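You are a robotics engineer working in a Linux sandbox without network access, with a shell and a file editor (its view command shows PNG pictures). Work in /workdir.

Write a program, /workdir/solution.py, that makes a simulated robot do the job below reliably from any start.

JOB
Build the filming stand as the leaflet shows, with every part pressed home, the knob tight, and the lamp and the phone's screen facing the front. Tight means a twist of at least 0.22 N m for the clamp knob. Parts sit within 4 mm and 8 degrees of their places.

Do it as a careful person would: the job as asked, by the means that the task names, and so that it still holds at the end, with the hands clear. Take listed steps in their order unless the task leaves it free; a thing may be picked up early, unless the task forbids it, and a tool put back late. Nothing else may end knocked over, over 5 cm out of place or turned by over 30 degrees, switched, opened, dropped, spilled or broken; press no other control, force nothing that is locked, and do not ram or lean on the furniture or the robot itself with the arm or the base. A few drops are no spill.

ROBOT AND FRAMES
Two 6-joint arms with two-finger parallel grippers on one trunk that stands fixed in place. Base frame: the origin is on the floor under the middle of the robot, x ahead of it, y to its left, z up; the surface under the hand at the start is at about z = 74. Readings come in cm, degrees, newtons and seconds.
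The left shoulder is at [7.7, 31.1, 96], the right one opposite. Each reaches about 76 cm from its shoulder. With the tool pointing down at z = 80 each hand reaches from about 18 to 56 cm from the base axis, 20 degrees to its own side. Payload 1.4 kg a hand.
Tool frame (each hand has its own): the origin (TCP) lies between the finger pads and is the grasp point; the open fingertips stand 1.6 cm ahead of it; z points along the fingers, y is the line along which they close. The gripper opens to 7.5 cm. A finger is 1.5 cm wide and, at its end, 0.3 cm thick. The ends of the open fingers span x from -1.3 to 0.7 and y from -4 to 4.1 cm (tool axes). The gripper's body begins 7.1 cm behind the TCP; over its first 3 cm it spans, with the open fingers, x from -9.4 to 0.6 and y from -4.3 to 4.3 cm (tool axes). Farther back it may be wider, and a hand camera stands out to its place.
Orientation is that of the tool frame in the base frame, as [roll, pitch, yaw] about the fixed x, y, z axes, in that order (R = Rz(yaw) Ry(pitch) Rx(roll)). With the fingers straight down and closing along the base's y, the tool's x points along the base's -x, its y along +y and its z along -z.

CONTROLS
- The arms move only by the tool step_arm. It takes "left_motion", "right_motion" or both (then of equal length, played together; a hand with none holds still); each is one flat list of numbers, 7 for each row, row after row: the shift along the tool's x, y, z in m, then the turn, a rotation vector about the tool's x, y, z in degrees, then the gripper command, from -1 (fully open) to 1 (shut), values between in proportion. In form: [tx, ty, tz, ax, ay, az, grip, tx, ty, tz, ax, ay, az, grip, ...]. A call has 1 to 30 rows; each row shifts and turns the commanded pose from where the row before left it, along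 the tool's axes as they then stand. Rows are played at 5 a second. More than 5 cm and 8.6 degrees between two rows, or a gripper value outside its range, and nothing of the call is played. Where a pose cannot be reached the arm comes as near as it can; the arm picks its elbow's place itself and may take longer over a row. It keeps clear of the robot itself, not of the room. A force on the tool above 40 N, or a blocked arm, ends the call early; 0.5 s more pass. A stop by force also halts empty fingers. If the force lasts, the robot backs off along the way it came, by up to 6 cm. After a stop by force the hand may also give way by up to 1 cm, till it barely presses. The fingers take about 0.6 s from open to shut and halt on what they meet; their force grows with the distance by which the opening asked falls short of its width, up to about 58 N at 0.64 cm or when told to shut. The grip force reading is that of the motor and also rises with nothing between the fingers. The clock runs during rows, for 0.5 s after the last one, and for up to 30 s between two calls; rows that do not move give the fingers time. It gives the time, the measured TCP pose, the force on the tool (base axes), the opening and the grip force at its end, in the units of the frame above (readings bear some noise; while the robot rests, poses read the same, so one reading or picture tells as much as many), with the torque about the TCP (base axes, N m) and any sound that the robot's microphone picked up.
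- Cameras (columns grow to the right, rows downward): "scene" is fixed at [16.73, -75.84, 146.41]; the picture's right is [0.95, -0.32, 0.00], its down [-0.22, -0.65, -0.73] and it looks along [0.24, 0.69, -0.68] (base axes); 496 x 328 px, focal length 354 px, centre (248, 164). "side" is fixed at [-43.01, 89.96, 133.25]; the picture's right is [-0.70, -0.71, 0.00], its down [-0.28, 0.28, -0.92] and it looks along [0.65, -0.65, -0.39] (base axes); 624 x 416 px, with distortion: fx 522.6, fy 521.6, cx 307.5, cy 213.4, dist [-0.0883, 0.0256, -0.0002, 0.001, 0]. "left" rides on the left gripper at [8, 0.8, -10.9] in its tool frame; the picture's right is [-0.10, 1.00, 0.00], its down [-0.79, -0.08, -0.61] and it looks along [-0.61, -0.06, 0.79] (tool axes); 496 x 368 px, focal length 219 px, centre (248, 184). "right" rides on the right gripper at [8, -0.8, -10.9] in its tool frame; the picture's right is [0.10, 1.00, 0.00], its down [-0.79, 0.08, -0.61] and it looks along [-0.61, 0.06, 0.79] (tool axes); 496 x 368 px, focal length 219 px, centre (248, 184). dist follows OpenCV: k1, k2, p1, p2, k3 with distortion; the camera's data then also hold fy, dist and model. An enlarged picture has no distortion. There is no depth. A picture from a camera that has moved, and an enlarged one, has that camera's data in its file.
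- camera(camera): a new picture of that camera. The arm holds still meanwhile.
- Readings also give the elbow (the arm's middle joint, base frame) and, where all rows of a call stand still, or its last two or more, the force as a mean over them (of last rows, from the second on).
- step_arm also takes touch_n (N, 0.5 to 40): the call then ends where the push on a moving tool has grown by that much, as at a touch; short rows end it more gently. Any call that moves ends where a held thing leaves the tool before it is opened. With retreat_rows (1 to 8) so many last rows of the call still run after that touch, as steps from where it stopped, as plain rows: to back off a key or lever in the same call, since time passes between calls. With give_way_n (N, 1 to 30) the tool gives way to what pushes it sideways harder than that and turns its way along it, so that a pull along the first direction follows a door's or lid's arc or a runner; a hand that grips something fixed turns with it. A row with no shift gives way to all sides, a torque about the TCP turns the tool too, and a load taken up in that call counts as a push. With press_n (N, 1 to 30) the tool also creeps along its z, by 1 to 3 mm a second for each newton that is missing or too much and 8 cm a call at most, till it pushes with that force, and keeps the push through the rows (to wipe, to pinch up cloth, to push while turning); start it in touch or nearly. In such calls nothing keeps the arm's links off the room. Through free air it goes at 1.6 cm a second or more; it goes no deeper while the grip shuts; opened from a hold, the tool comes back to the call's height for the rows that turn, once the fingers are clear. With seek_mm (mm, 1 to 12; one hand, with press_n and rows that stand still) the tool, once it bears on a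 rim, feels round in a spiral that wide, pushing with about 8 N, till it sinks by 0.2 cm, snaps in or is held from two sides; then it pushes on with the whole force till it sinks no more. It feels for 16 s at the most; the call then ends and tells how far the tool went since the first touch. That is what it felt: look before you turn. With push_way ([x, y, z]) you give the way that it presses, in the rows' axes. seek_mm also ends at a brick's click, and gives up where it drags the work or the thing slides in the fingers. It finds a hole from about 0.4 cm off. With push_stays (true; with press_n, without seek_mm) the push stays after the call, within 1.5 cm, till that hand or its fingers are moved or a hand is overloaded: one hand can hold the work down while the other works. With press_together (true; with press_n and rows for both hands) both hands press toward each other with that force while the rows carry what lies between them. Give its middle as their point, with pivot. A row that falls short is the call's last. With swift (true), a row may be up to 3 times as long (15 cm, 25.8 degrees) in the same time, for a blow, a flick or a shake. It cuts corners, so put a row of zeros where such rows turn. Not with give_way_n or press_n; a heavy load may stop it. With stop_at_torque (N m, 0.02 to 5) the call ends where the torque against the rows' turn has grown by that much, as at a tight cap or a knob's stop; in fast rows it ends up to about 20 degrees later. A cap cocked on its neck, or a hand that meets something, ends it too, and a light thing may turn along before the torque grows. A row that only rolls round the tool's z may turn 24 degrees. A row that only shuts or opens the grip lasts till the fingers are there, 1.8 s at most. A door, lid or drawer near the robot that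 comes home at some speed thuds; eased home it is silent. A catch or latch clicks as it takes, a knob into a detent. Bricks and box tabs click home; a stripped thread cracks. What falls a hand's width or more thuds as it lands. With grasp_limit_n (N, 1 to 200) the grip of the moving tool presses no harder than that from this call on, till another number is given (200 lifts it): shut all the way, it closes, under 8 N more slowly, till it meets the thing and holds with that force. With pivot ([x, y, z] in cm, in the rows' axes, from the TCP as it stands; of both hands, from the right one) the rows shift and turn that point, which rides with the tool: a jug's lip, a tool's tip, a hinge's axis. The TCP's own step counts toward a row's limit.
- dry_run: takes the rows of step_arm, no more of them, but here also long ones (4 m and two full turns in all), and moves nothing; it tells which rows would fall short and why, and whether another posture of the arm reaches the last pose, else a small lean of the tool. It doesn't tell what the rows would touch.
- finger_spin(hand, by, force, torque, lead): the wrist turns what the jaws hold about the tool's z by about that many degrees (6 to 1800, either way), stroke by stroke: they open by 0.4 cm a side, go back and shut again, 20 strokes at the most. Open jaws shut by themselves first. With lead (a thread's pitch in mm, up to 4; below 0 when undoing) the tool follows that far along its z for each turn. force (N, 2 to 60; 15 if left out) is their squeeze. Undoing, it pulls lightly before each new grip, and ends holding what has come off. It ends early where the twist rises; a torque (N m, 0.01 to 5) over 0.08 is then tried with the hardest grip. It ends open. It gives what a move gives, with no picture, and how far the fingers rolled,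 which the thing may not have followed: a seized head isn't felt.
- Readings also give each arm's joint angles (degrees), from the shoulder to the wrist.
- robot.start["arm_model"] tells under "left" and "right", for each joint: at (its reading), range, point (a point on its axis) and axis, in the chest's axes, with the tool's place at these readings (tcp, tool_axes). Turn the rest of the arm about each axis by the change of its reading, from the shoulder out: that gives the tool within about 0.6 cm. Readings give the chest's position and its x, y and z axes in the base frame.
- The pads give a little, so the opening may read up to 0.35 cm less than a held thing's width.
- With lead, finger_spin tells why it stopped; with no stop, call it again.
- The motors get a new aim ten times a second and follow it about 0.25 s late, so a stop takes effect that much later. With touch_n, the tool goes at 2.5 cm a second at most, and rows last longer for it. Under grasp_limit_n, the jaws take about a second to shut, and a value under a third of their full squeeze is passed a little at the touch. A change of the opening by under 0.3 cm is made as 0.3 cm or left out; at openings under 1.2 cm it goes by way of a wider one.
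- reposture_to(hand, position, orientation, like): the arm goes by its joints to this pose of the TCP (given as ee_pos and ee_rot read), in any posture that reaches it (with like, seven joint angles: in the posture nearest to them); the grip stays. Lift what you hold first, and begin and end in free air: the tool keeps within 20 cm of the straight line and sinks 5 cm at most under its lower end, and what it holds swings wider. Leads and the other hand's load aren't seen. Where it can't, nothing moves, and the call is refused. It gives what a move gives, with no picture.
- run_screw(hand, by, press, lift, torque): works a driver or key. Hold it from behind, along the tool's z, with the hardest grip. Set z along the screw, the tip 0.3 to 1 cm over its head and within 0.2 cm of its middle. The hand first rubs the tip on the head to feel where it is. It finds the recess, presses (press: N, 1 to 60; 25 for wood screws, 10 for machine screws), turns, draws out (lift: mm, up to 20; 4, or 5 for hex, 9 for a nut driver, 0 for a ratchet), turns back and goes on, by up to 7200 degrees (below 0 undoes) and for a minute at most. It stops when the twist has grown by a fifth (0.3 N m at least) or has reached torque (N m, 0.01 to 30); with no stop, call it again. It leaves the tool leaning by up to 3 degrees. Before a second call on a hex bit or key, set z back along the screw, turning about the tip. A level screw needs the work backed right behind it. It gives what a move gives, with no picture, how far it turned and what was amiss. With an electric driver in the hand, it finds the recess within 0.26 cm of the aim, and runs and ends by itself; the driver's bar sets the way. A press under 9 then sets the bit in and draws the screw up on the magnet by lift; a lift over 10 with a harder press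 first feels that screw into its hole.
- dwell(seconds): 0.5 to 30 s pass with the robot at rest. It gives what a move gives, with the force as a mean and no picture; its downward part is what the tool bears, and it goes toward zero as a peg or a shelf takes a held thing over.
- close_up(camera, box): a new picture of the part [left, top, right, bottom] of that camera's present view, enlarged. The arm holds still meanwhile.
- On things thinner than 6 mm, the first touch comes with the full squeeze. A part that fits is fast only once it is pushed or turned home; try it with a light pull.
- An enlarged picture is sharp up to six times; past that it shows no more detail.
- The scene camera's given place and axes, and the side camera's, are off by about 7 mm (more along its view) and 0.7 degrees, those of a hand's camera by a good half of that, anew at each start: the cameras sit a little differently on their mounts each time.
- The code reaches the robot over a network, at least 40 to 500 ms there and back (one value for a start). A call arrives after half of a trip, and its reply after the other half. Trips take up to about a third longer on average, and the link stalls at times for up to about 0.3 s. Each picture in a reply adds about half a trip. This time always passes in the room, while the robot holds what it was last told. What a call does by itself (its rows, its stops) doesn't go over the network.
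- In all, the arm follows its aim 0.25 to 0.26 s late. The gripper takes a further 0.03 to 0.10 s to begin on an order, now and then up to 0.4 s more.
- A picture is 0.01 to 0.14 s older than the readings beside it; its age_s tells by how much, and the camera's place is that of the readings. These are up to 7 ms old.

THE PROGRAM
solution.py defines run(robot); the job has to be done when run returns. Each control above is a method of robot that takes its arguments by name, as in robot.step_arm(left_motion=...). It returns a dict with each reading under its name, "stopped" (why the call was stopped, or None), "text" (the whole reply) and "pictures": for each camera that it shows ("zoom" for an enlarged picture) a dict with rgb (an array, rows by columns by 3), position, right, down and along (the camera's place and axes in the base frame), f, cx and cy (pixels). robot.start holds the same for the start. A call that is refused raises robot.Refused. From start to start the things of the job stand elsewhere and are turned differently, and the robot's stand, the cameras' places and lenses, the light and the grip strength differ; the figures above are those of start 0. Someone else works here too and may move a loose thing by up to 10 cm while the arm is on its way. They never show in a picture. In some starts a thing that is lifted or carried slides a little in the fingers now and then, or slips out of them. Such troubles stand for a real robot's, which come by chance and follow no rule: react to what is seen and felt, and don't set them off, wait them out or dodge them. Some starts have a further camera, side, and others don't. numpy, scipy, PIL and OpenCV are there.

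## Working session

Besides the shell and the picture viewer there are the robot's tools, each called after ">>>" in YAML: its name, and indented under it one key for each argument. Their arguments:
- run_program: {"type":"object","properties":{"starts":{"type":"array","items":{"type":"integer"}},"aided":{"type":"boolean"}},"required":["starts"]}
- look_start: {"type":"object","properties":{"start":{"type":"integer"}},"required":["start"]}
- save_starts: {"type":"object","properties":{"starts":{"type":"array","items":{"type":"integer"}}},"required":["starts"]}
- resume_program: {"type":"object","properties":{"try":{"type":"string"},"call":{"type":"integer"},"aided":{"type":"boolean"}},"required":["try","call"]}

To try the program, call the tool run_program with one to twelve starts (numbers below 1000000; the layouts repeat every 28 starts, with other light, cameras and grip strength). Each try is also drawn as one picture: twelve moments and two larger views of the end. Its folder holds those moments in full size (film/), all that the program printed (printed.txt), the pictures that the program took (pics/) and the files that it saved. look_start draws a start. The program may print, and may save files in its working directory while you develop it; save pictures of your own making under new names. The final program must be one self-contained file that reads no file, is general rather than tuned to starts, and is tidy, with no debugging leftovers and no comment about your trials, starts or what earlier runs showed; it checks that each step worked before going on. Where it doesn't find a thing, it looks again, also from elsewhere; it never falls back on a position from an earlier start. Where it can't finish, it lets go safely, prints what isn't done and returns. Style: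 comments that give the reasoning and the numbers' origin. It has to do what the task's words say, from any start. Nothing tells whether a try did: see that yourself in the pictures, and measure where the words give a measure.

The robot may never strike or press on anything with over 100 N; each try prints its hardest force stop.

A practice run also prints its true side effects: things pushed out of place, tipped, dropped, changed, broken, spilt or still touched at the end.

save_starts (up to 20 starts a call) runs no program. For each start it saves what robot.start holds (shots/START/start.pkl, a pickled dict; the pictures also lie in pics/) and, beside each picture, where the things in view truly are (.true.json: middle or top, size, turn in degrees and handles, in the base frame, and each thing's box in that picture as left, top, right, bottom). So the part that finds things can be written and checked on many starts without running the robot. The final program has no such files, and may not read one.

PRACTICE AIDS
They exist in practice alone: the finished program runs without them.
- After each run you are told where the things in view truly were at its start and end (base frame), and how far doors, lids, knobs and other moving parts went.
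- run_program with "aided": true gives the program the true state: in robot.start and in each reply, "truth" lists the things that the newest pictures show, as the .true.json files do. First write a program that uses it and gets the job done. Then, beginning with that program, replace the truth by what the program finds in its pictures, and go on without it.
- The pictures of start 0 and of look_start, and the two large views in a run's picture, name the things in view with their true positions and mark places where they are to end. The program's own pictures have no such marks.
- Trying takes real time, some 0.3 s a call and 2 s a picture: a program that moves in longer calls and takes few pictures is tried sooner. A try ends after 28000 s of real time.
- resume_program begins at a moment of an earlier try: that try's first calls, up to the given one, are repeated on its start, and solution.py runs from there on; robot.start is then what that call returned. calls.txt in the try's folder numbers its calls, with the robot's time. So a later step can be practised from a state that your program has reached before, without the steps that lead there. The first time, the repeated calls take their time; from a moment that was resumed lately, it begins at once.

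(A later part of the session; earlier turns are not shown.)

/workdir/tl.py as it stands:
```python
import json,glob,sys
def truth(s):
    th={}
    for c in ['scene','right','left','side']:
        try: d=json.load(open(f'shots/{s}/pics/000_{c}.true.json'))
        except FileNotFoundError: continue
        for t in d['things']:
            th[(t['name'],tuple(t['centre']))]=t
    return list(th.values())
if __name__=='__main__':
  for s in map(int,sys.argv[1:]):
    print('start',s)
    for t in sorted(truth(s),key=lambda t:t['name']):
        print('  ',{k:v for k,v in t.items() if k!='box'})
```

View /workdir/v/all12.png

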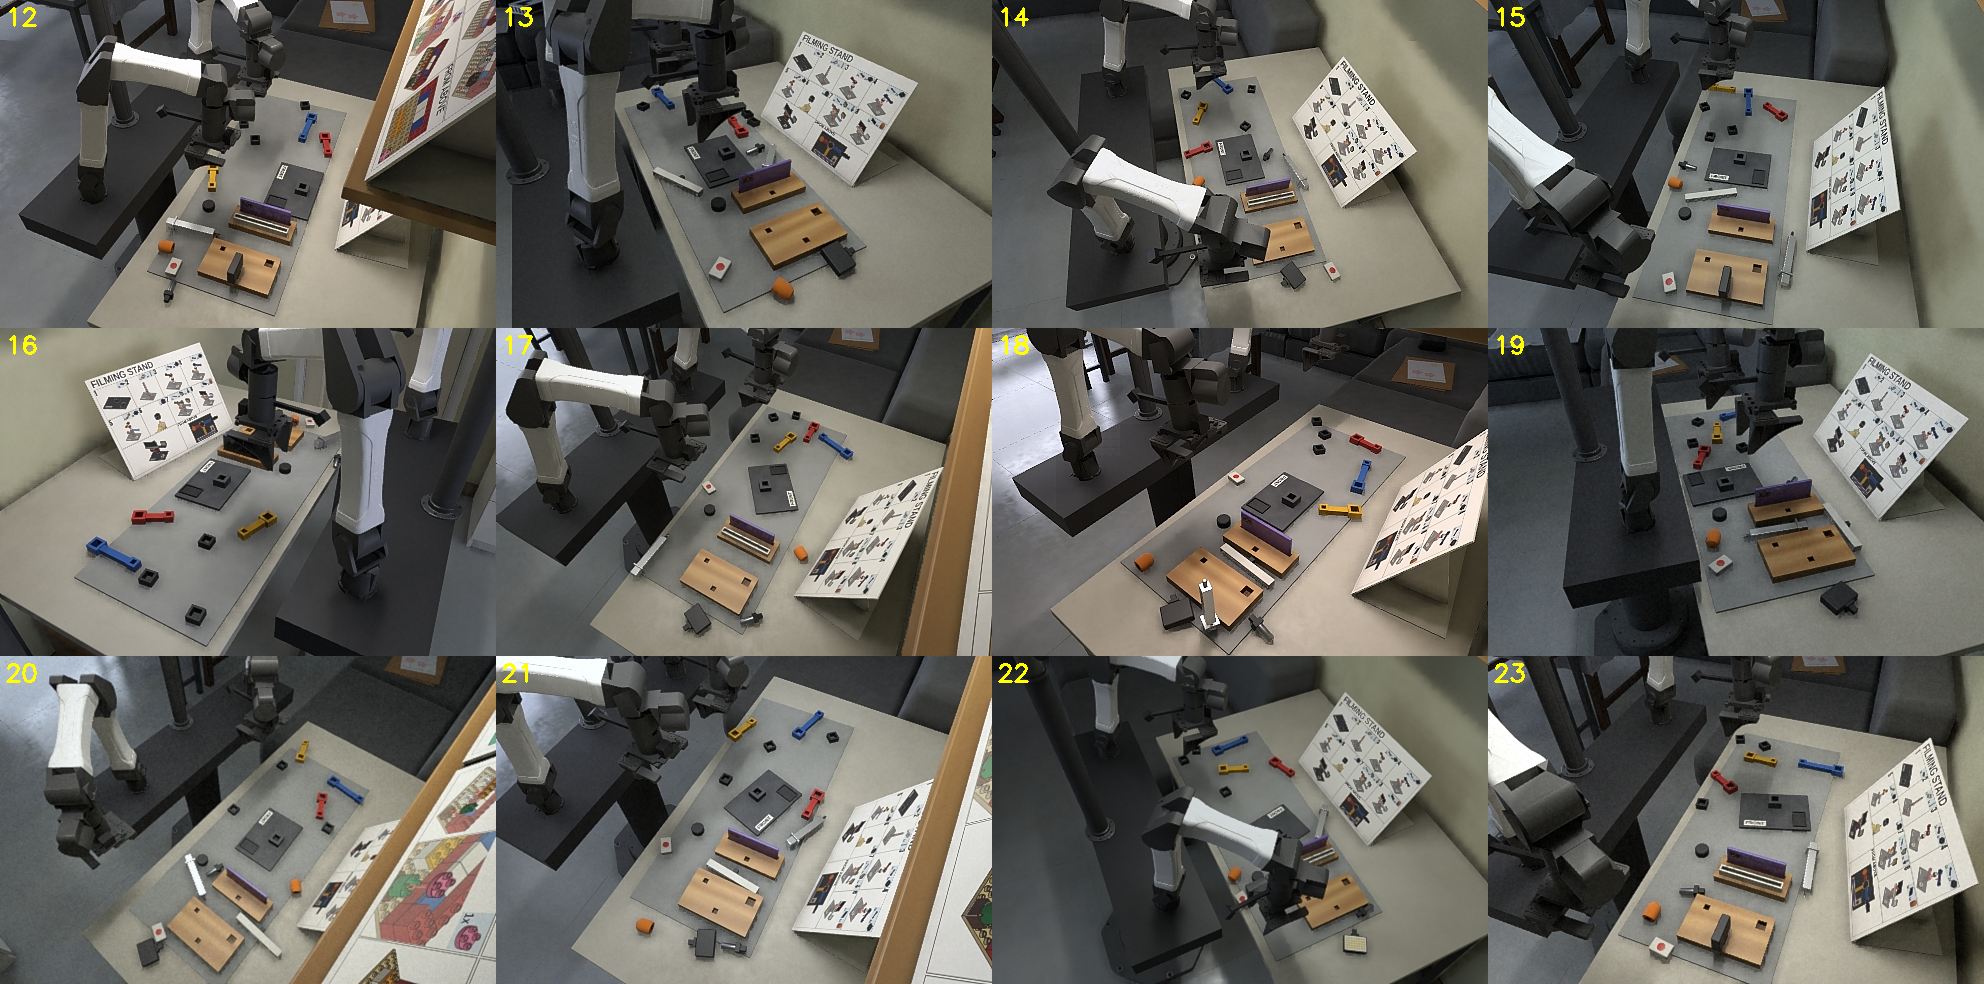

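```bash
cd /workdir
cat > solution.py <<'E'
import time, numpy as np
def run(robot):
    def T(name, f):
        t=time.time(); c=time.process_time(); r=f(); print('##',name, 'wall %.2f cpu %.2f'%(time.time()-t, time.process_time()-c), list(r.get('pictures',{}).keys()), list(r.keys())); print(r['text']); return r
    print(robot.start.keys())
    T('still', lambda: robot.step_arm(right_motion=[0,0,0,0,0,0,-1]))
    T('still', lambda: robot.step_arm(right_motion=[0,0,0,0,0,0,-1]*5))
    T('x', lambda: robot.step_arm(right_motion=[-0.02,0,0,0,0,0,-1]*5))
    T('z', lambda: robot.step_arm(right_motion=[0,0,0.01,0,0,0,-1]*10))
    T('dry', lambda: robot.dry_run(right_motion=[-0.3,0,0,0,0,0,-1]))
    T('dwell', lambda: robot.dwell(seconds=5))
    r=T('cam', lambda: robot.camera(camera='right'))
    print(r.get('truth'))
    T('zoom', lambda: robot.close_up(camera='right',box=[100,100,200,200]))
    T('zoom', lambda: robot.close_up(camera='right',box=[100,100,140,130]))
    T('rep', lambda: robot.reposture_to(hand='right',position=[35,-20,95],orientation=[180,0,180]))
E
```

```text
(no output)
```

>>> run_program:
  starts: [0]
  aided: true

```text
start 0: the program ran to its end; ended at 15 s after 10 calls; force stops 0; side effects: none; picture: runs/004_start0/film.png
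truly, at the start (base frame, cm): stand base middle [41.2, 4.0, 76.3], turned -88.0 degrees; spacer sleeve middle [30.7, 17.4, 75.5], turned 132.0 degrees; short stand arm middle [42.8, 33.6, 75.6], turned 75.0 degrees; spacer sleeve middle [57.9, 17.8, 75.5], turned -154.0 degrees; long stand arm middle [45.7, 17.7, 75.6], turned -178.0 degrees; spacer sleeve middle [31.3, 44.3, 75.5], turned -21.0 degrees; medium stand arm middle [55.6, 11.2, 75.6], turned -93.0 degrees; phone middle [47.9, -11.8, 78.6], turned -178.0 degrees; shutter remote middle [30.1, -5.9, 75.4], turned 109.0 degrees; square column middle [58.4, -4.4, 75.9], turned -95.0 degrees; clamp knob middle [30.8, -14.8, 75.6], turned 2.0 degrees; microphone middle [52.9, 4.8, 75.7], turned -126.0 degrees; foam windscreen middle [35.0, -34.1, 76.1], turned -1.0 degrees; video lamp middle [49.8, -44.1, 75.1], turned -35.0 degrees; phone cradle middle [48.1, -15.5, 77.1], turned 2.0 degrees; phone block middle [48.0, -13.8, 75.7], turned -88.0 degrees
truly, at the end (base frame, cm): stand base middle [41.2, 4.0, 76.3], turned -88.0 degrees; spacer sleeve middle [30.7, 17.4, 75.5], turned 132.0 degrees; short stand arm middle [42.8, 33.6, 75.6], turned 75.0 degrees; spacer sleeve middle [57.9, 17.8, 75.5], turned -154.0 degrees; long stand arm middle [45.7, 17.7, 75.6], turned -178.0 degrees; spacer sleeve middle [31.3, 44.3, 75.5], turned -21.0 degrees; medium stand arm middle [55.6, 11.2, 75.6], turned -93.0 degrees; phone middle [47.9, -11.8, 78.6], turned -178.0 degrees; shutter remote middle [30.1, -5.9, 75.4], turned 109.0 degrees; square column middle [58.4, -4.4, 75.9], turned -95.0 degrees; clamp knob middle [30.8, -14.8, 75.6], turned 2.0 degrees; microphone middle [52.9, 4.8, 75.7], turned -126.0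 degrees; foam windscreen middle [35.0, -34.1, 76.1], turned -1.0 degrees; video lamp middle [49.8, -44.1, 75.1], turned -35.0 degrees; phone cradle middle [48.1, -15.5, 77.1], turned 2.0 degrees; phone block middle [48.0, -13.8, 75.7], turned -88.0 degrees
_top_z': [75.1, 82.2]}, {'name': 'shutter remote', 'centre': [30.1, -5.9, 75.4], 'size': [3.0, 4.8, 1.6], 'yaw': 109.0, 'tilt': 0, 'foot_top_z': [74.6, 76.2]}, {'name': 'square column', 'centre': [58.4, -4.4, 75.9], 'size': [3.2, 3.2, 15.6], 'yaw': -95.0, 'tilt': 93, 'foot_top_z': [73.9, 77.9]}, {'name': 'clamp knob', 'centre': [30.8, -14.8, 75.6], 'size': [3.6, 3.6, 2.0], 'yaw': 2.0, 'tilt': 0, 'foot_top_z': [74.6, 76.6]}, {'name': 'microphone', 'centre': [52.9, 4.8, 75.7], 'size': [2.2, 2.2, 6.1], 'yaw': -126.0, 'tilt': 95, 'foot_top_z': [74.3, 77.0]}, {'name': 'foam windscreen', 'centre': [35.0, -34.1, 76.1], 'size': [3.1, 3.1, 4.0], 'yaw': -1.0, 'tilt': 89, 'foot_top_z': [74.5, 77.7]}, {'name': 'video lamp', 'centre': [49.8, -44.1, 75.1], 'size': [6.4, 2.2, 6.6], 'yaw': -35.0, 'tilt': 91, 'foot_top_z': [73.9, 76.2]}, {'name': 'phone cradle', 'centre': [48.1, -15.5, 77.1], 'size': [15.6, 1.8, 3.4], 'yaw': 2.0, 'tilt': 0, 'foot_top_z': [75.4, 78.8]}, {'name': 'phone block', 'centre': [48.0, -13.8, 75.7], 'size': [7.0, 18.0, 2.2], 'yaw': -88.0, 'tilt': 0, 'foot_top_z': [74.6, 76.8]}]
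## zoom wall 0.42 cpu 0.01 ['zoom'] ['stopped', 'text', '3.68 times; it has an f, cx and cy of its own', 'truth', 'pictures']
3.68 times; it has an f, cx and cy of its own
## zoom wall 0.44 cpu 0.01 ['zoom'] ['stopped', 'text', '12.27 times; it has an f, cx and cy of its own', 'truth', 'pictures']
12.27 times; it has an f, cx and cy of its own
## rep wall 0.56 cpu 0.00 [] ['stopped', 'text', 't', 'left_ee_pos', 'left_ee_rot', 'left_ft_force', 'left_ft_torque', 'left_width', 'left_gripper_force', 'left_joint angles', 'left_elbow', 'right_ee_pos', 'right_ee_rot', 'right_ft_force', 'right_ft_torque', 'right_width', 'right_gripper_force', 'right_joint angles', 'right_elbow', 'chest position', 'chest axes', 'truth', 'pictures']
t: 14.9
left_ee_pos: [26.2, 46.21, 96.15]
left_ee_rot: [179.9, -1.0, -179.4]
left_ft_force: [-0.7, -1.2, 0.1]
left_ft_torque: [0.03, 0.02, 0.02]
left_width: 7.51
left_gripper_force: 0.1
left_joint angles: [-33.1, 5.8, 0.0, 102.9, 72.1, 90.6, -32.5]
left_elbow: [9.9, 32.49, 122.29]
right_ee_pos: [35.24, -19.77, 95.1]
right_ee_rot: [179.8, 2.2, 178.8]
right_ft_force: [-7.2, -2.6, -1.6]
right_ft_torque: [0.03, -0.08, -0.11]
right_width: 7.51
right_gripper_force: 0.1
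right_joint angles: [17.0, 15.6, 0.0, 93.1, 69.1, 90.5, 18.2]
right_elbow: [14.7, -27.31, 121.41]
chest position: [0.0, 0.02, 96.01]
chest axes: [[1.0, 0.0, 0.0], [0.0, 1.0, 0.0], [0.0, 0.0, 1.0]]
```

```bash
cd /workdir; d=$(ls -d runs/*|tail -1); cat $d/printed.txt | grep -v -E '^left_|^chest' | cut -c1-600; ls $d/pics; cat $d/calls.txt
```

```text
dict_keys(['stopped', 'text', 't', 'left_ee_pos', 'left_ee_rot', 'left_ft_force', 'left_ft_torque', 'left_width', 'left_gripper_force', 'left_joint angles', 'left_elbow', 'right_ee_pos', 'right_ee_rot', 'right_ft_force', 'right_ft_torque', 'right_width', 'right_gripper_force', 'right_joint angles', 'right_elbow', 'chest position', 'chest axes', 'truth', 'pictures', 'arm_model'])
## still wall 0.41 cpu 0.00 [] ['stopped', 'text', 't', 'left_ee_pos', 'left_ee_rot', 'left_ft_force', 'left_mean force', 'left_ft_torque', 'left_width', 'left_gripper_force', 'left_joint angles', 'left_elbow', 'right_ee_pos', 'right_ee_rot', 'right_ft_force', 'right_mean force', 'right_ft_torque', 'right_width', 'right_gripper_force', 'right_joint angles', 'right_elbow', "right joints allow a turn about the tool's z of", 'chest position', 'chest axes', 'truth', 'pictures']
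t: 0.9
right_ee_pos: [29.39, -16.24, 102.94]
right_ee_rot: [-179.8, 0.6, -179.6]
right_ft_force: [0.5, -0.8, -0.4]
right_mean force: [0.12, 0.15, 0.03]
right_ft_torque: [0.01, -0.01, -0.01]
right_width: 7.51
right_gripper_force: 0.0
right_joint angles: [26.6, 8.9, 0.0, 83.6, 87.0, 90.5, 26.2]
right_elbow: [11.39, -27.29, 122.11]
right joints allow a turn about the tool's z of: [90.0, -150.0]
## still wall 0.71 cpu 0.00 [] ['stopped', 'text', 't', 'left_ee_pos', 'left_ee_rot', 'left_ft_force', 'left_mean force', 'left_ft_torque', 'left_width', 'left_gripper_force', 'left_joint angles', 'left_elbow', 'right_ee_pos', 'right_ee_rot', 'right_ft_force', 'right_mean force', 'right_ft_torque', 'right_width', 'right_gripper_force', 'right_joint angles', 'right_elbow', "right joints allow a turn about the tool's z of", 'chest position', 'chest axes', 'truth', 'pictures']
t: 2.6
right_ee_pos: [29.39, -16.24, 102.94]
right_ee_rot: [-179.7, 0.6, -179.6]
right_ft_force: [0.3, 0.1, -0.3]
right_mean force: [-0.12, 0.07, -0.09]
right_ft_torque: [-0.02, -0.02, -0.02]
right_width: 7.51
right_gripper_force: 0.0
right_joint angles: [26.6, 8.9, 0.0, 83.6, 87.0, 90.5, 26.2]
right_elbow: [11.39, -27.29, 122.11]
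right joints allow a turn about the tool's z of: [90.0, -150.0]
## x wall 0.50 cpu 0.00 [] ['stopped', 'text', 't', 'left_ee_pos', 'left_ee_rot', 'left_ft_force', 'left_ft_torque', 'left_width', 'left_gripper_force', 'left_joint angles', 'left_elbow', 'right_ee_pos', 'right_ee_rot', 'right_ft_force', 'right_ft_torque', 'right_width', 'right_gripper_force', 'right_joint angles', 'right_elbow', 'right hand out of reach, approached as far as the arm can', "right joints allow a turn about the tool's z of", 'chest position', 'chest axes', 'truth', 'pictures']
t: 3.8
right_ee_pos: [32.0, -16.11, 102.72]
right_ee_rot: [-179.9, 1.0, -179.9]
right_ft_force: [-7.3, -1.7, -4.5]
right_ft_torque: [0.03, -0.04, -0.07]
right_width: 7.51
right_gripper_force: 0.1
right_joint angles: [24.8, 14.0, 0.0, 77.8, 87.3, 90.5, 24.7]
right_elbow: [13.6, -26.5, 121.61]
right hand out of reach, approached as far as the arm can: row 2 (row 2: joint 4 at its end (1 is at the shoulder); short by 1.0 cm and 0.0 degrees)
right joints allow a turn about the tool's z of: [90.0, -150.0]
## z wall 1.16 cpu 0.00 [] ['stopped', 'text', 't', 'left_ee_pos', 'left_ee_rot', 'left_ft_force', 'left_ft_torque', 'left_width', 'left_gripper_force', 'left_joint angles', 'left_elbow', 'right_ee_pos', 'right_ee_rot', 'right_ft_force', 'right_ft_torque', 'right_width', 'right_gripper_force', 'right_joint angles', 'right_elbow', "right joints allow a turn about the tool's z of", 'chest position', 'chest axes', 'truth', 'pictures']
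t: 6.6
right_ee_pos: [32.25, -16.1, 93.55]
right_ee_rot: [-179.9, 1.1, -179.7]
right_ft_force: [0.9, 1.3, 3.4]
right_ft_torque: [-0.03, 0.08, -0.06]
right_width: 7.51
right_gripper_force: 0.0
right_joint angles: [24.7, 13.9, 0.0, 98.9, 66.3, 90.5, 24.4]
right_elbow: [13.6, -26.5, 121.61]
right joints allow a turn about the tool's z of: [90.0, -150.0]
## dry wall 0.25 cpu 0.00 [] ['stopped', 'text', 'right hand would fall short', 'truth', 'pictures']
right hand would fall short: row 1 (row 1: joint 4 at its end (1 is at the shoulder); short by 14.5 cm and 0.0 degrees; no clear posture reaches the last pose from here)
## dwell wall 2.16 cpu 0.00 [] ['stopped', 'text', 't', 'left_ee_pos', 'left_ee_rot', 'left_ft_force', 'left_mean force', 'left_ft_torque', 'left_width', 'left_gripper_force', 'left_joint angles', 'left_elbow', 'right_ee_pos', 'right_ee_rot', 'right_ft_force', 'right_mean force', 'right_ft_torque', 'right_width', 'right_gripper_force', 'right_joint angles', 'right_elbow', 'chest position', 'chest axes', 'truth', 'pictures']
t: 12.6
right_ee_pos: [32.46, -16.04, 93.43]
right_ee_rot: [179.9, 1.5, -179.8]
right_ft_force: [-0.2, 2.1, 3.2]
right_mean force: [-0.17, 1.31, 2.82]
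right_ft_torque: [-0.03, 0.09, -0.02]
right_width: 7.51
right_gripper_force: 0.1
right_joint angles: [24.6, 14.0, 0.0, 99.0, 65.6, 90.5, 24.4]
right_elbow: [13.6, -26.5, 121.61]
## cam wall 0.52 cpu 0.01 ['right'] ['stopped', 'text', 'taken', 'truth', 'pictures']
taken
[{'name': 'stand base', 'centre': [41.2, 4.0, 76.3], 'size': [20.0, 14.0, 3.4], 'yaw': -88.0, 'tilt': 0, 'foot_top_z': [74.6, 78.0]}, {'name': 'spacer sleeve', 'centre': [30.7, 17.4, 75.5], 'size': [3.2, 3.2, 1.8], 'yaw': 132.0, 'tilt': 0, 'foot_top_z': [74.6, 76.4]}, {'name': 'short stand arm', 'centre': [42.8, 33.6, 75.6], 'size': [10.4, 3.4, 2.0], 'yaw': 75.0, 'tilt': 0, 'foot_top_z': [74.6, 76.6]}, {'name': 'spacer sleeve', 'centre': [57.9, 17.8, 75.5], 'size': [3.2, 3.2, 1.8], 'yaw': -154.0, 'tilt': 0, 'foot_top_z': [74.6, 76.4]}, {'name': 'long stand arm', 'centre': [45.7, 17.7, 75.6], '
## zoom wall 0.42 cpu 0.01 ['zoom'] ['stopped', 'text', '3.68 times; it has an f, cx and cy of its own', 'truth', 'pictures']
3.68 times; it has an f, cx and cy of its own
## zoom wall 0.44 cpu 0.01 ['zoom'] ['stopped', 'text', '12.27 times; it has an f, cx and cy of its own', 'truth', 'pictures']
12.27 times; it has an f, cx and cy of its own
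## rep wall 0.56 cpu 0.00 [] ['stopped', 'text', 't', 'left_ee_pos', 'left_ee_rot', 'left_ft_force', 'left_ft_torque', 'left_width', 'left_gripper_force', 'left_joint angles', 'left_elbow', 'right_ee_pos', 'right_ee_rot', 'right_ft_force', 'right_ft_torque', 'right_width', 'right_gripper_force', 'right_joint angles', 'right_elbow', 'chest position', 'chest axes', 'truth', 'pictures']
t: 14.9
right_ee_pos: [35.24, -19.77, 95.1]
right_ee_rot: [179.8, 2.2, 178.8]
right_ft_force: [-7.2, -2.6, -1.6]
right_ft_torque: [0.03, -0.08, -0.11]
right_width: 7.51
right_gripper_force: 0.1
right_joint angles: [17.0, 15.6, 0.0, 93.1, 69.1, 90.5, 18.2]
right_elbow: [14.7, -27.31, 121.41]
000_left.json
000_left.png
000_right.json
000_right.png
000_scene.json
000_scene.png
000_side.json
000_side.png
009_right.json
009_right.png
010_zoom.json
010_zoom.png
011_zoom.json
011_zoom.png
1 0.9 s step_arm
2 2.6 s step_arm
3 3.8 s step_arm
4 6.6 s step_arm
5 6.8 s dry_run
6 12.6 s dwell
7 12.9 s camera
8 13.3 s close_up
9 13.7 s close_up
10 14.9 s reposture_to
```

```bash
mkdir -p /workdir/dev; cd /workdir; cat > dev/k0.py <<'E'
import numpy as np, pickle, time
from scipy.spatial.transform import Rotation as Rot
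def rv(v): return Rot.from_rotvec(v).as_matrix()
def logr(R): return Rot.from_matrix(R).as_rotvec()
def pose(R=np.eye(3),p=(0,0,0)):
    T=np.eye(4);T[:3,:3]=R;T[:3,3]=p;return T
def inv(T): return pose(T[:3,:3].T,-T[:3,:3].T@T[:3,3])
def Rx(a): return rv([np.radians(a),0,0])
def Ry(a): return rv([0,np.radians(a),0])
def Rz(a): return rv([0,0,np.radians(a)])
def readpose(r,h): return pose(Rot.from_euler('xyz',r[h+'_ee_rot'],degrees=True).as_matrix(),r[h+'_ee_pos'])
J=[0,1,3,4,5,6]
class Kin:
    def __init__(s,start,h):
        m=start['arm_model'][h]; s.h=h
        s.at=np.array(m['at'])[J]; s.rng=np.array(m['range'])[J]
        s.pt=np.array(m['point'])[J]+[0,0,96.]; s.ax=np.array(m['axis'])[J]; s.ax/=np.linalg.norm(s.ax,axis=1)[:,None]
        R=np.array(m['tool_axes']).T; u,_,v=np.linalg.svd(R)
        s.T0=pose(u@v,np.array(m['tcp'])+[0,0,96.])
    def fk(s,q,jac=False):
        T=np.eye(4);Jm=[]
        for p,a,d in zip(s.pt,s.ax,np.radians(q-s.at)):
            Jm.append((T[:3,:3]@p+T[:3,3],T[:3,:3]@a))
            R=rv(a*d);T=T@pose(R,p-R@p)
        T=T@s.T0
        if jac: return T,np.array([np.r_[np.cross(a,T[:3,3]-p),a] for p,a in Jm]).T
        return T
    def ik(s,T,q):
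        q=np.array(q,float)
        for i in range(60):
            F,Jm=s.fk(q,True)
            e=np.r_[T[:3,3]-F[:3,3],20*logr(T[:3,:3]@F[:3,:3].T)];Jm[3:]*=20
            if np.abs(e).max()<1e-4: return q
            d=np.linalg.solve(Jm.T@Jm+0.05*np.eye(6),Jm.T@e); d*=min(1,0.3/np.abs(d).max())
            q=np.clip(q+np.degrees(d),s.rng[:,0],s.rng[:,1])
        return None
class Hand:
    def __init__(s,robot,h):
        s.robot=robot;s.h=h;s.k=Kin(robot.start,h) if 'arm_model' in robot.start else Kin(pickle.load(open('/workdir/shots/0/start.pkl','rb')),h)
        s.r=robot.start;s.C=readpose(s.r,h);s.g=-1
    @property
    def q(s): return np.array(s.r[s.h+'_joint angles'])[J]
    @property
    def T(s): return readpose(s.r,s.h)
    def play(s,poses,**kw):
        for i in range(0,len(poses),30):
            rows=[]
            for P in poses[i:i+30]:
                D=inv(s.C)@P; rows+=list(D[:3,3]/100)+list(np.degrees(logr(D[:3,:3])))+[s.g]; s.C=P
            s.r=s.robot.step_arm(**{s.h+'_motion':[float(x) for x in rows]},**kw)
            if s.r['stopped']: break
        return s.r
    def goq(s,q1,still=1,**kw):
        q0=s.k.ik(s.C,s.q)
        for n in range(1,200):
            P=[s.k.fk(q0+(q1-q0)*i/n) for i in range(n+1)]
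            D=[inv(a)@b for a,b in zip(P,P[1:])]
            if all(np.linalg.norm(d[:3,3])<4 and np.linalg.norm(logr(d[:3,:3]))<np.radians(8) for d in D): break
        return s.play(P[1:]+[P[-1]]*still,**kw)
    def go(s,T,**kw):
        q=s.k.ik(T,s.q)
        if q is None: print('no ik');return None
        return s.goq(q,**kw)
    def line(s,T,step=3,still=1,**kw):
        D=inv(s.C)@T;w=logr(D[:3,:3]);n=int(max(np.linalg.norm(D[:3,3])/step,np.degrees(np.linalg.norm(w))/7))+1
        return s.play([s.C@pose(rv(w*i/n),D[:3,3]*i/n) for i in range(1,n+1)]+[T]*still,**kw)
def campose(p): return pose(np.array([p['right'],p['down'],p['along']]).T,p['position'])
def camintool(h):
    s=1 if h=='left' else -1
    a=np.array([-.61,-.06*s,.79]);a/=np.linalg.norm(a);r=np.array([-.1*s,1,0]);r-=a*(a@r);r/=np.linalg.norm(r)
    return pose(np.array([r,np.cross(a,r),a]).T,[8,.8*s,-10.9])
def down(yaw=0,pitch=0): return Rz(yaw)@Ry(-pitch)@np.diag([-1.,1,-1])
E
cat > solution.py <<'E'
import sys; sys.path.insert(0,'/workdir/dev')
from k0 import *
import os
def run(robot):
    t0=time.time()
    H=Hand(robot,'right'); log=[]
    def rec(tag):
        log.append((tag,H.k.ik(H.C,H.q),H.C.copy(),{k:v for k,v in H.r.items() if k not in('pictures','text')}))
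    H.go(pose(down(20),[36,-18,90]));rec('go')
    for ax in range(3):
        for sg in (1,-1):
            for i in range(10):
                T=H.C.copy();T[ax,3]+=0.15*sg;H.play([T]);rec(f'ax{ax}')
    rng=np.random.default_rng(0)
    for i in range(25):
        T=pose(down(rng.uniform(-40,60),rng.uniform(0,40)),[rng.uniform(30,48),rng.uniform(-35,-5),rng.uniform(88,96)])
        if H.go(T,still=2): rec('rand')
    pickle.dump(log,open('log.pkl','wb'))
    print(os.getcwd(),os.cpu_count(),time.strftime('%X',time.gmtime(t0)),time.time()-t0)
E
```

```text
(no output)
```

>>> run_program:
  starts: [0,1,2]

```text
start 0: the program ran to its end; ended at 118 s after 85 calls; force stops 0; side effects: none; picture: runs/005_start0/film.png
truly, at the start (base frame, cm): stand base middle [41.2, 4.0, 76.3], turned -88.0 degrees; spacer sleeve middle [30.7, 17.4, 75.5], turned 132.0 degrees; short stand arm middle [42.8, 33.6, 75.6], turned 75.0 degrees; spacer sleeve middle [57.9, 17.8, 75.5], turned -154.0 degrees; long stand arm middle [45.7, 17.7, 75.6], turned -178.0 degrees; spacer sleeve middle [31.3, 44.3, 75.5], turned -21.0 degrees; medium stand arm middle [55.6, 11.2, 75.6], turned -93.0 degrees; phone middle [47.9, -11.8, 78.6], turned -178.0 degrees; shutter remote middle [30.1, -5.9, 75.4], turned 109.0 degrees; square column middle [58.4, -4.4, 75.9], turned -95.0 degrees; clamp knob middle [30.8, -14.8, 75.6], turned 2.0 degrees; microphone middle [52.9, 4.8, 75.7], turned -126.0 degrees; foam windscreen middle [35.0, -34.1, 76.1], turned -1.0 degrees; video lamp middle [49.8, -44.1, 75.1], turned -35.0 degrees; phone cradle middle [48.1, -15.5, 77.1], turned 2.0 degrees; phone block middle [48.0, -13.8, 75.7], turned -88.0 degrees
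truly, at the end (base frame, cm): stand base middle [41.2, 4.0, 76.3], turned -88.0 degrees; spacer sleeve middle [30.7, 17.4, 75.5], turned 132.0 degrees; short stand arm middle [42.8, 33.6, 75.6], turned 75.0 degrees; spacer sleeve middle [57.9, 17.8, 75.5], turned -154.0 degrees; long stand arm middle [45.7, 17.7, 75.6], turned -178.0 degrees; spacer sleeve middle [31.3, 44.3, 75.5], turned -21.0 degrees; medium stand arm middle [55.6, 11.2, 75.6], turned -93.0 degrees; phone middle [47.9, -11.8, 78.6], turned -178.0 degrees; shutter remote middle [30.1, -5.9, 75.4], turned 109.0 degrees; square column middle [58.4, -4.4, 75.9], turned -95.0 degrees; clamp knob middle [30.8, -14.8, 75.6], turned 2.0 degrees; microphone middle [52.9, 4.8, 75.7], turned -126.0 degrees; foam windscreen middle [35.0, -34.1, 76.1], turned -1.0 degrees; video lamp middle [49.8, -44.1, 75.1], turned -35.0 degrees; phone cradle middle [48.1, -15.5, 77.1], turned 2.0 degrees; phone block middle [48.0, -13.8, 75.7], turned -88.0 degrees
no ik
/workdir/runs/005_start0 2 17:53:46 66.19099307060242

start 1: the program ran to its end; ended at 123 s after 85 calls; force stops 0; side effects: none; picture: runs/005_start1/film.png
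truly, at the start (base frame, cm): stand base middle [52.9, 4.0, 76.3], turned 3.0 degrees; spacer sleeve middle [36.5, 40.2, 75.5], turned -28.0 degrees; short stand arm middle [60.3, 24.4, 75.6], turned -119.0 degrees; spacer sleeve middle [50.6, 39.2, 75.5], turned -26.0 degrees; long stand arm middle [64.6, 34.5, 75.6], turned -179.0 degrees; spacer sleeve middle [41.8, 31.2, 75.5], turned -63.0 degrees; medium stand arm middle [46.9, 18.9, 75.6], turned 75.0 degrees; phone middle [56.7, -14.9, 78.6], turned -179.0 degrees; shutter remote middle [35.2, -1.4, 75.4], turned 137.0 degrees; square column middle [40.9, -36.8, 75.9], turned -64.0 degrees; clamp knob middle [39.7, -16.1, 75.6], turned 1.0 degrees; microphone middle [48.8, -40.0, 75.7], turned -167.0 degrees; foam windscreen middle [32.5, 4.6, 76.0], turned -140.0 degrees; video lamp middle [56.8, -41.6, 75.5], turned 20.0 degrees; phone cradle middle [49.6, -9.0, 75.5], turned 14.0 degrees; parts block middle [55.8, -31.9, 75.7], turned -89.0 degrees
truly, at the end (base frame, cm): stand base middle [52.9, 4.0, 76.3], turned 3.0 degrees; spacer sleeve middle [36.5, 40.2, 75.5], turned -28.0 degrees; short stand arm middle [60.3, 24.4, 75.6], turned -119.0 degrees; spacer sleeve middle [50.6, 39.2, 75.5], turned -26.0 degrees; long stand arm middle [64.6, 34.5, 75.6], turned -179.0 degrees; spacer sleeve middle [41.8, 31.2, 75.5], turned -63.0 degrees; medium stand arm middle [46.9, 18.9, 75.6], turned 75.0 degrees; phone middle [56.7, -14.9, 78.6], turned -179.0 degrees; shutter remote middle [35.2, -1.4, 75.4], turned 137.0 degrees; square column middle [40.9, -36.8, 75.9], turned -64.0 degrees; clamp knob middle [39.7, -16.1, 75.6], turned 1.0 degrees; microphone middle [48.8, -40.0, 75.7], turned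 -167.0 degrees; foam windscreen middle [32.5, 4.6, 76.0], turned -140.0 degrees; video lamp middle [56.8, -41.6, 75.5], turned 20.0 degrees; phone cradle middle [49.6, -9.0, 75.5], turned 14.0 degrees; phone block middle [56.7, -16.9, 75.7], turned -89.0 degrees
no ik
/workdir/runs/005_start1 2 17:53:46 70.05338907241821

start 2: the program ran to its end; ended at 116 s after 85 calls; force stops 0; side effects: none; picture: runs/005_start2/film.png
truly, at the start (base frame, cm): stand base middle [55.2, 7.8, 76.3], turned 165.0 degrees; spacer sleeve middle [35.2, 42.8, 75.5], turned -93.0 degrees; short stand arm middle [35.3, 22.6, 75.6], turned -21.0 degrees; spacer sleeve middle [60.7, 21.2, 75.5], turned 2.0 degrees; long stand arm middle [47.4, 36.6, 75.6], turned -152.0 degrees; spacer sleeve middle [58.0, 33.8, 75.5], turned -178.0 degrees; medium stand arm middle [44.6, 48.4, 75.6], turned -80.0 degrees; phone middle [52.1, -6.1, 78.6], turned 179.0 degrees; shutter remote middle [35.3, -18.5, 75.4], turned 5.0 degrees; square column middle [58.9, -15.5, 75.9], turned -3.0 degrees; clamp knob middle [38.0, -8.2, 75.6], turned 92.0 degrees; microphone middle [32.3, 2.9, 75.7], turned -76.0 degrees; foam windscreen middle [28.8, -25.0, 76.1], turned -106.0 degrees; video lamp middle [53.5, -32.6, 75.5], turned 178.0 degrees; phone cradle middle [52.0, -9.9, 77.1], turned -1.0 degrees; work board middle [46.3, 10.0, 74.3], turned -91.0 degrees
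truly, at the end (base frame, cm): stand base middle [55.2, 7.8, 76.3], turned 165.0 degrees; spacer sleeve middle [35.2, 42.8, 75.5], turned -93.0 degrees; short stand arm middle [35.3, 22.6, 75.6], turned -21.0 degrees; spacer sleeve middle [60.7, 21.2, 75.5], turned 2.0 degrees; long stand arm middle [47.4, 36.6, 75.6], turned -152.0 degrees; spacer sleeve middle [58.0, 33.8, 75.5], turned -178.0 degrees; medium stand arm middle [44.6, 48.4, 75.6], turned -80.0 degrees; phone middle [52.1, -6.1, 78.6], turned 179.0 degrees; shutter remote middle [35.3, -18.5, 75.4], turned 5.0 degrees; square column middle [58.9, -15.5, 75.9], turned -3.0 degrees; clamp knob middle [38.0, -8.2, 75.6], turned 92.0 degrees; microphone middle [32.3, 2.9, 75.7], turned -76.0 degrees; foam windscreen middle [28.8, -25.0, 76.1], turned -106.0 degrees; video lamp middle [53.5, -32.6, 75.5], turned 178.0 degrees; phone cradle middle [52.0, -9.9, 77.1], turned -1.0 degrees; parts block middle [50.9, -23.1, 75.7], turned -91.0 degrees
no ik
/workdir/runs/005_start2 2 17:53:46 66.07603311538696
```

```bash
cd /workdir; cat > /tmp/a.py <<'E'
import sys; sys.path.insert(0,'/workdir/dev')
from k0 import *
np.set_printoptions(precision=2,suppress=True,linewidth=200)
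for s in (0,1):
    log=pickle.load(open(f'runs/005_start{s}/log.pkl','rb'))
    k=Kin(pickle.load(open(f'shots/{s}/start.pkl','rb')),'right')
    prev=None
    for i,(tag,qc,C,r) in enumerate(log):
        q=np.array(r['right_joint angles'])[J];T=readpose(r,'right');F=k.fk(q)
        if (s==0 and (i<22 or 40<i<62 and i%2==0)) or (tag=='rand' and i<75):
            print(tag,'C',C[:3,3],'e',T[:3,3]-C[:3,3],'dq',q-qc,'mv',np.sign(qc-prev).astype(int) if prev is not None else '','fk',np.abs(F[:3,3]-T[:3,3]).max().round(2),r['right_ft_force'])
        prev=qc
E
python3 /tmp/a.py
```

```text
go C [ 36. -18.  90.] e [-0.01  0.07  0.75] dq [ 0.21 -0.73 -0.66  1.09  0.4   0.81] mv  fk 0.05 [0.0, 1.7, 2.3]
ax0 C [ 36.15 -18.    90.  ] e [-0.05  0.05  0.68] dq [ 0.29 -1.03 -0.24  0.66  0.4   0.29] mv [-1  1 -1  1  1 -1] fk 0.02 [-3.0, -0.1, 1.3]
ax0 C [ 36.3 -18.   90. ] e [-0.24  0.02  0.56] dq [ 0.38 -1.13  0.18  0.54  0.4   0.38] mv [-1  1 -1  1  1 -1] fk 0.02 [-4.4, 0.0, 0.7]
ax0 C [ 36.45 -18.    90.  ] e [-0.37  0.    0.45] dq [ 0.46 -1.12  0.61  0.41  0.5   0.46] mv [-1  1 -1  1  1 -1] fk 0.04 [-6.1, -1.9, -0.5]
ax0 C [ 36.6 -18.   90. ] e [-0.57  0.    0.3 ] dq [ 0.55 -1.12  1.04  0.28  0.5   0.55] mv [-1  1 -1  1  1 -1] fk 0.04 [-7.1, -1.2, -0.1]
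ax0 C [ 36.75 -18.    90.  ] e [-0.67 -0.12  0.19] dq [ 0.43 -1.22  1.37  0.14  0.5   0.53] mv [-1  1 -1  1  1 -1] fk 0.01 [-8.8, -2.4, -1.2]
ax0 C [ 36.9 -18.   90. ] e [-0.57 -0.04  0.23] dq [ 0.51 -1.22  1.21  0.01  0.5   0.51] mv [-1  1 -1  1  1 -1] fk 0.03 [-8.3, -1.5, -2.2]
ax0 C [ 37.05 -18.    90.  ] e [-0.55 -0.03  0.21] dq [ 0.4  -1.22  1.34 -0.13  0.5   0.5 ] mv [-1  1 -1  1  1 -1] fk 0.05 [-8.6, -2.1, -2.0]
ax0 C [ 37.2 -18.   90. ] e [-0.49  0.01  0.21] dq [ 0.48 -1.33  1.29 -0.16  0.5   0.58] mv [-1  1 -1  1  1 -1] fk 0.05 [-7.4, -1.9, -1.2]
ax0 C [ 37.35 -18.    90.  ] e [-0.37  0.07  0.24] dq [ 0.56 -1.23  1.13 -0.3   0.5   0.56] mv [-1  1 -1  1  1 -1] fk 0.02 [-7.8, -1.5, -1.3]
ax0 C [ 37.5 -18.   90. ] e [-0.4   0.    0.21] dq [ 0.44 -1.33  1.37 -0.45  0.5   0.44] mv [-1  1 -1  1  1 -1] fk 0.01 [-8.6, -2.5, -1.3]
ax0 C [ 37.35 -18.    90.  ] e [-0.12  0.03  0.2 ] dq [ 0.36 -0.83  0.63 -0.3   0.5   0.46] mv [ 1 -1  1 -1 -1  1] fk 0.02 [-4.8, -1.2, -1.5]
ax0 C [ 37.2 -18.   90. ] e [0.04 0.04 0.21] dq [ 0.28 -0.53  0.19 -0.16  0.5   0.38] mv [ 1 -1  1 -1 -1  1] fk 0.03 [-2.1, 0.7, 0.6]
ax0 C [ 37.05 -18.    90.  ] e [0.19 0.05 0.21] dq [ 0.2  -0.22 -0.26 -0.03  0.5   0.3 ] mv [ 1 -1  1 -1 -1  1] fk 0.03 [-1.4, 1.0, 1.3]
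ax0 C [ 36.9 -18.   90. ] e [0.35 0.06 0.22] dq [ 0.11 -0.02 -0.69  0.01  0.5   0.21] mv [ 1 -1  1 -1 -1  1] fk 0.04 [3.4, 2.2, 1.8]
ax0 C [ 36.75 -18.    90.  ] e [0.36 0.07 0.16] dq [ 0.13  0.28 -0.93  0.14  0.5   0.13] mv [ 1 -1  1 -1 -1  1] fk 0.03 [3.3, 2.3, 1.7]
ax0 C [ 36.6 -18.   90. ] e [0.29 0.   0.  ] dq [ 0.05  0.58 -0.86  0.28  0.5   0.05] mv [ 1 -1  1 -1 -1  1] fk 0.01 [3.9, 1.5, 0.9]
ax0 C [ 36.45 -18.    90.  ] e [ 0.13 -0.07 -0.16] dq [ 0.06  0.88 -0.69  0.41  0.5  -0.04] mv [ 1 -1  1 -1 -1  1] fk 0.04 [5.1, 1.8, 1.0]
ax0 C [ 36.3 -18.   90. ] e [ 0.04 -0.13 -0.33] dq [-0.02  1.17 -0.72  0.54  0.5  -0.12] mv [ 1 -1  1 -1 -1  1] fk 0.05 [7.6, 1.8, 1.0]
ax0 C [ 36.15 -18.    90.  ] e [ 0.   -0.18 -0.49] dq [-0.01  1.47 -0.64  0.56  0.5  -0.21] mv [ 1 -1  1 -1 -1  1] fk 0.02 [7.0, 2.1, 0.3]
ax0 C [ 36. -18.  90.] e [ 0.01 -0.24 -0.41] dq [-0.09  1.27 -0.66  0.59  0.5  -0.29] mv [ 1 -1  1 -1 -1  1] fk 0.04 [7.6, 2.8, 0.1]
ax1 C [ 36.   -17.85  90.  ] e [ 0.01 -0.36 -0.41] dq [-0.31  1.15 -0.4   0.54  0.5  -0.41] mv [ 1  1 -1  1 -1  1] fk 0.02 [6.0, 2.9, -0.2]
ax2 C [ 36.  -18.   90.3] e [-0.09  0.13 -0.62] dq [ 0.41  1.33 -0.19  0.05  0.4   0.51] mv [-1 -1 -1  1  1 -1] fk 0.02 [3.9, 3.1, -0.2]
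ax2 C [ 36.  -18.   90.6] e [-0.11  0.1  -0.84] dq [ 0.41  1.28  0.29 -0.48  0.4   0.51] mv [-1 -1 -1  1 -1 -1] fk 0.02 [2.4, 2.6, -2.1]
ax2 C [ 36.  -18.   90.9] e [-0.23  0.05 -1.05] dq [ 0.41  1.33  0.79 -0.82  0.4   0.51] mv [-1 -1 -1  1  1 -1] fk 0.02 [0.4, 1.0, -3.1]
ax2 C [ 36.  -18.   91.2] e [-0.41 -0.03 -1.21] dq [ 0.31  1.37  1.19 -0.86  0.4   0.51] mv [-1 -1 -1  1  1 -1] fk 0.02 [0.4, 0.8, -5.0]
ax2 C [ 36.  -18.   91.5] e [-0.31 -0.02 -1.22] dq [ 0.31  1.5   1.1  -0.9   0.4   0.51] mv [-1 -1 -1  1  1 -1] fk 0.03 [0.0, -0.1, -4.6]
ax2 C [ 36.  -18.   91.2] e [-0.27  0.   -0.81] dq [ 0.31  1.17  0.59 -0.36  0.4   0.51] mv [ 1  1  1 -1 -1  1] fk 0.04 [1.8, 1.6, -1.9]
ax2 C [ 36.  -18.   90.9] e [-0.23  0.   -0.51] dq [0.31 0.93 0.09 0.18 0.4  0.51] mv [ 1  1  1 -1 -1  1] fk 0.01 [3.1, 2.4, -1.5]
ax2 C [ 36.  -18.   90.6] e [-0.13  0.04 -0.24] dq [ 0.31  0.78 -0.41  0.62  0.4   0.51] mv [ 1  1  1 -1 -1  1] fk 0.02 [4.2, 2.2, 0.9]
ax2 C [ 36.  -18.   90.3] e [ 0.05  0.08 -0.01] dq [ 0.31  0.63 -0.89  0.75  0.4   0.51] mv [-1  1  1 -1 -1 -1] fk 0.05 [5.5, 2.4, 1.4]
ax2 C [ 36. -18.  90.] e [-0.02  0.05 -0.01] dq [ 0.31  0.47 -0.66  0.69  0.4   0.51] mv [-1  1  1 -1 -1  1] fk 0.05 [5.4, 2.2, 1.4]
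rand C [ 30.74 -34.5   94.51] e [-0.03  0.07 -0.05] dq [ 0.73  0.68 -0.47  0.52  0.98  0.96] mv [-1 -1  1 -1 -1 -1] fk 0.03 [5.4, 1.5, 2.1]
rand C [ 43.13 -18.69  95.48] e [-0.74 -0.57 -0.09] dq [-0.35 -0.89  1.1   0.83  0.56  0.42] mv [ 1  1 -1 -1 -1 -1] fk 0.02 [-6.6, -2.2, -2.3]
rand C [ 45.43 -33.99  93.84] e [-0.22  0.24  0.28] dq [ 0.06 -1.63  1.69 -1.08 -0.62  0.64] mv [-1  1 -1  1  1 -1] fk 0.04 [-10.0, 1.1, -3.5]
rand C [ 39.75 -26.01  91.38] e [-0.07 -0.12 -0.31] dq [-0.44  1.12 -0.88  1.13 -0.65 -0.67] mv [ 1 -1  1 -1  1  1] fk 0.01 [6.3, -0.1, 1.8]
rand C [ 42.07 -15.58  92.92] e [-0.04 -0.52  0.29] dq [-0.31 -1.3   1.12 -0.7   0.91 -0.48] mv [ 1  1 -1  1 -1  1] fk 0.04 [-8.9, -3.9, -2.1]
rand C [ 47.66 -14.43  93.2 ] e [ 0.01 -0.05 -0.75] dq [-0.46  1.56 -1.1   1.18 -0.9   0.64] mv [ 1 -1  1 -1  1 -1] fk 0.04 [7.7, 2.4, 1.0]
rand C [ 32.43 -13.36  92.2 ] e [ 0.83 -0.04 -0.18] dq [-0.63  1.22 -0.95 -0.64  0.6   0.54] mv [ 1 -1  1  1 -1 -1] fk 0.03 [5.7, 2.5, 1.2]
rand C [46.01 -6.98 90.86] e [-0.09  0.23  0.43] dq [ 0.08 -1.13  1.07 -1.02 -0.74 -0.75] mv [-1  1 -1  1  1  1] fk 0.04 [-8.9, -6.3, -2.7]
rand C [ 40.7  -24.86  91.13] e [-0.1  -0.05 -0.49] dq [ 0.23  1.06 -0.36  0.34  0.81  0.77] mv [-1 -1  1 -1 -1 -1] fk 0.05 [6.8, 2.0, 1.8]
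rand C [ 41.22 -32.48  94.66] e [-0.18  0.03 -0.03] dq [ 0.45 -1.02  1.41 -1.14  0.84  0.63] mv [-1  1 -1  1 -1 -1] fk 0.04 [-7.5, 1.5, -3.9]
rand C [ 45.78 -33.24  90.69] e [-0.69  0.21  0.13] dq [ 0.45 -0.9   1.08  0.67  0.18 -0.74] mv [-1  1 -1 -1  1  1] fk 0.04 [-7.6, 0.8, -2.4]
rand C [ 44.33 -28.08  88.42] e [-0.18 -0.14 -0.59] dq [-0.55  1.48 -0.81  0.87 -0.99 -1.03] mv [ 1 -1  1 -1  1  1] fk 0.04 [8.7, -0.8, -0.5]
rand C [ 31.63 -17.59  90.39] e [ 0.83 -0.1  -0.31] dq [-0.57  1.22 -0.7  -1.04  0.52  0.39] mv [ 1 -1  1  1 -1 -1] fk 0.02 [6.4, 1.9, -0.6]
rand C [ 46.96 -24.05  88.84] e [-0.08 -0.08  0.33] dq [ 0.15 -1.19  1.09 -0.82  0.87  0.78] mv [-1  1 -1  1 -1 -1] fk 0.03 [-10.8, -0.7, -1.1]
rand C [ 30.74 -34.5   94.51] e [ 0.15 -0.21 -0.01] dq [ 0.13  1.29 -1.09  0.73  0.88  0.37] mv [-1 -1  1 -1 -1 -1] fk 0.03 [5.0, -0.2, 2.1]
rand C [ 43.13 -18.69  95.48] e [-0.45 -0.73 -0.24] dq [-0.55 -0.38  0.78  0.64  0.77  0.23] mv [ 1  1 -1 -1 -1 -1] fk 0.02 [-6.0, -1.8, -1.3]
rand C [ 45.43 -33.99  93.84] e [-0.09  0.17 -0.03] dq [-0.14 -0.81  1.06 -0.77 -0.92  0.25] mv [-1  1 -1  1  1 -1] fk 0.06 [-8.4, 0.1, -3.2]
rand C [ 39.75 -26.01  91.38] e [ 0.04 -0.08 -0.49] dq [-0.63  1.51 -0.97  0.73 -1.25 -0.86] mv [ 1 -1  1 -1  1  1] fk 0.04 [6.8, 0.4, 1.3]
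rand C [ 42.07 -15.58  92.92] e [-0.1  -0.65  0.2 ] dq [-0.41 -1.7   1.92 -1.2   0.92 -0.77] mv [ 1  1 -1  1 -1  1] fk 0.02 [-8.3, -4.3, -3.6]
rand C [ 47.66 -14.43  93.2 ] e [ 0.09  0.   -0.92] dq [-0.36  1.66 -0.79  0.68 -0.79  0.45] mv [ 1 -1  1 -1  1 -1] fk 0.03 [8.4, 2.7, 0.2]
rand C [ 32.43 -13.36  92.2 ] e [ 0.88 -0.11 -0.24] dq [-0.73  1.22 -0.66 -0.93  0.5   0.15] mv [ 1 -1  1  1 -1 -1] fk 0.04 [5.7, 1.8, 0.7]
rand C [46.01 -6.98 90.86] e [-0.53 -0.    0.58] dq [ 0.08 -2.34  2.58 -1.32 -0.94 -0.74] mv [-1  1 -1  1  1  1] fk 0.02 [-8.3, -6.2, -3.0]
rand C [ 40.7  -24.86  91.13] e [-0.07  0.06 -0.41] dq [ 0.33  1.06 -0.47  0.44  0.71  0.68] mv [-1 -1  1 -1 -1 -1] fk 0.02 [7.3, 1.3, 1.3]
rand C [ 41.22 -32.48  94.66] e [-0.24  0.06  0.11] dq [ 0.35 -1.    1.09 -0.73  0.64  0.63] mv [-1  1 -1  1 -1 -1] fk 0.04 [-8.2, 1.7, -2.7]
rand C [ 45.78 -33.24  90.69] e [-0.61  0.39  0.09] dq [ 0.55 -0.88  1.16  0.28  0.08 -0.54] mv [-1  1 -1 -1  1  1] fk 0.05 [-7.8, 1.3, -1.3]
rand C [ 44.33 -28.08  88.42] e [-0.06 -0.17 -0.68] dq [-0.45  1.48 -0.61  0.47 -0.69 -0.62] mv [ 1 -1  1 -1  1  1] fk 0.02 [7.8, -1.0, 0.4]
rand C [ 31.63 -17.59  90.39] e [ 0.83 -0.08 -0.24] dq [-0.57  1.62 -1.3  -0.34  0.52  0.1 ] mv [ 1 -1  1  1 -1 -1] fk 0.02 [6.6, 3.7, -0.7]
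rand C [ 46.96 -24.05  88.84] e [-0.05 -0.    0.26] dq [ 0.24 -0.98  0.98 -0.71  0.77  0.89] mv [-1  1 -1  1 -1 -1] fk 0.04 [-8.9, -0.6, -1.1]
```

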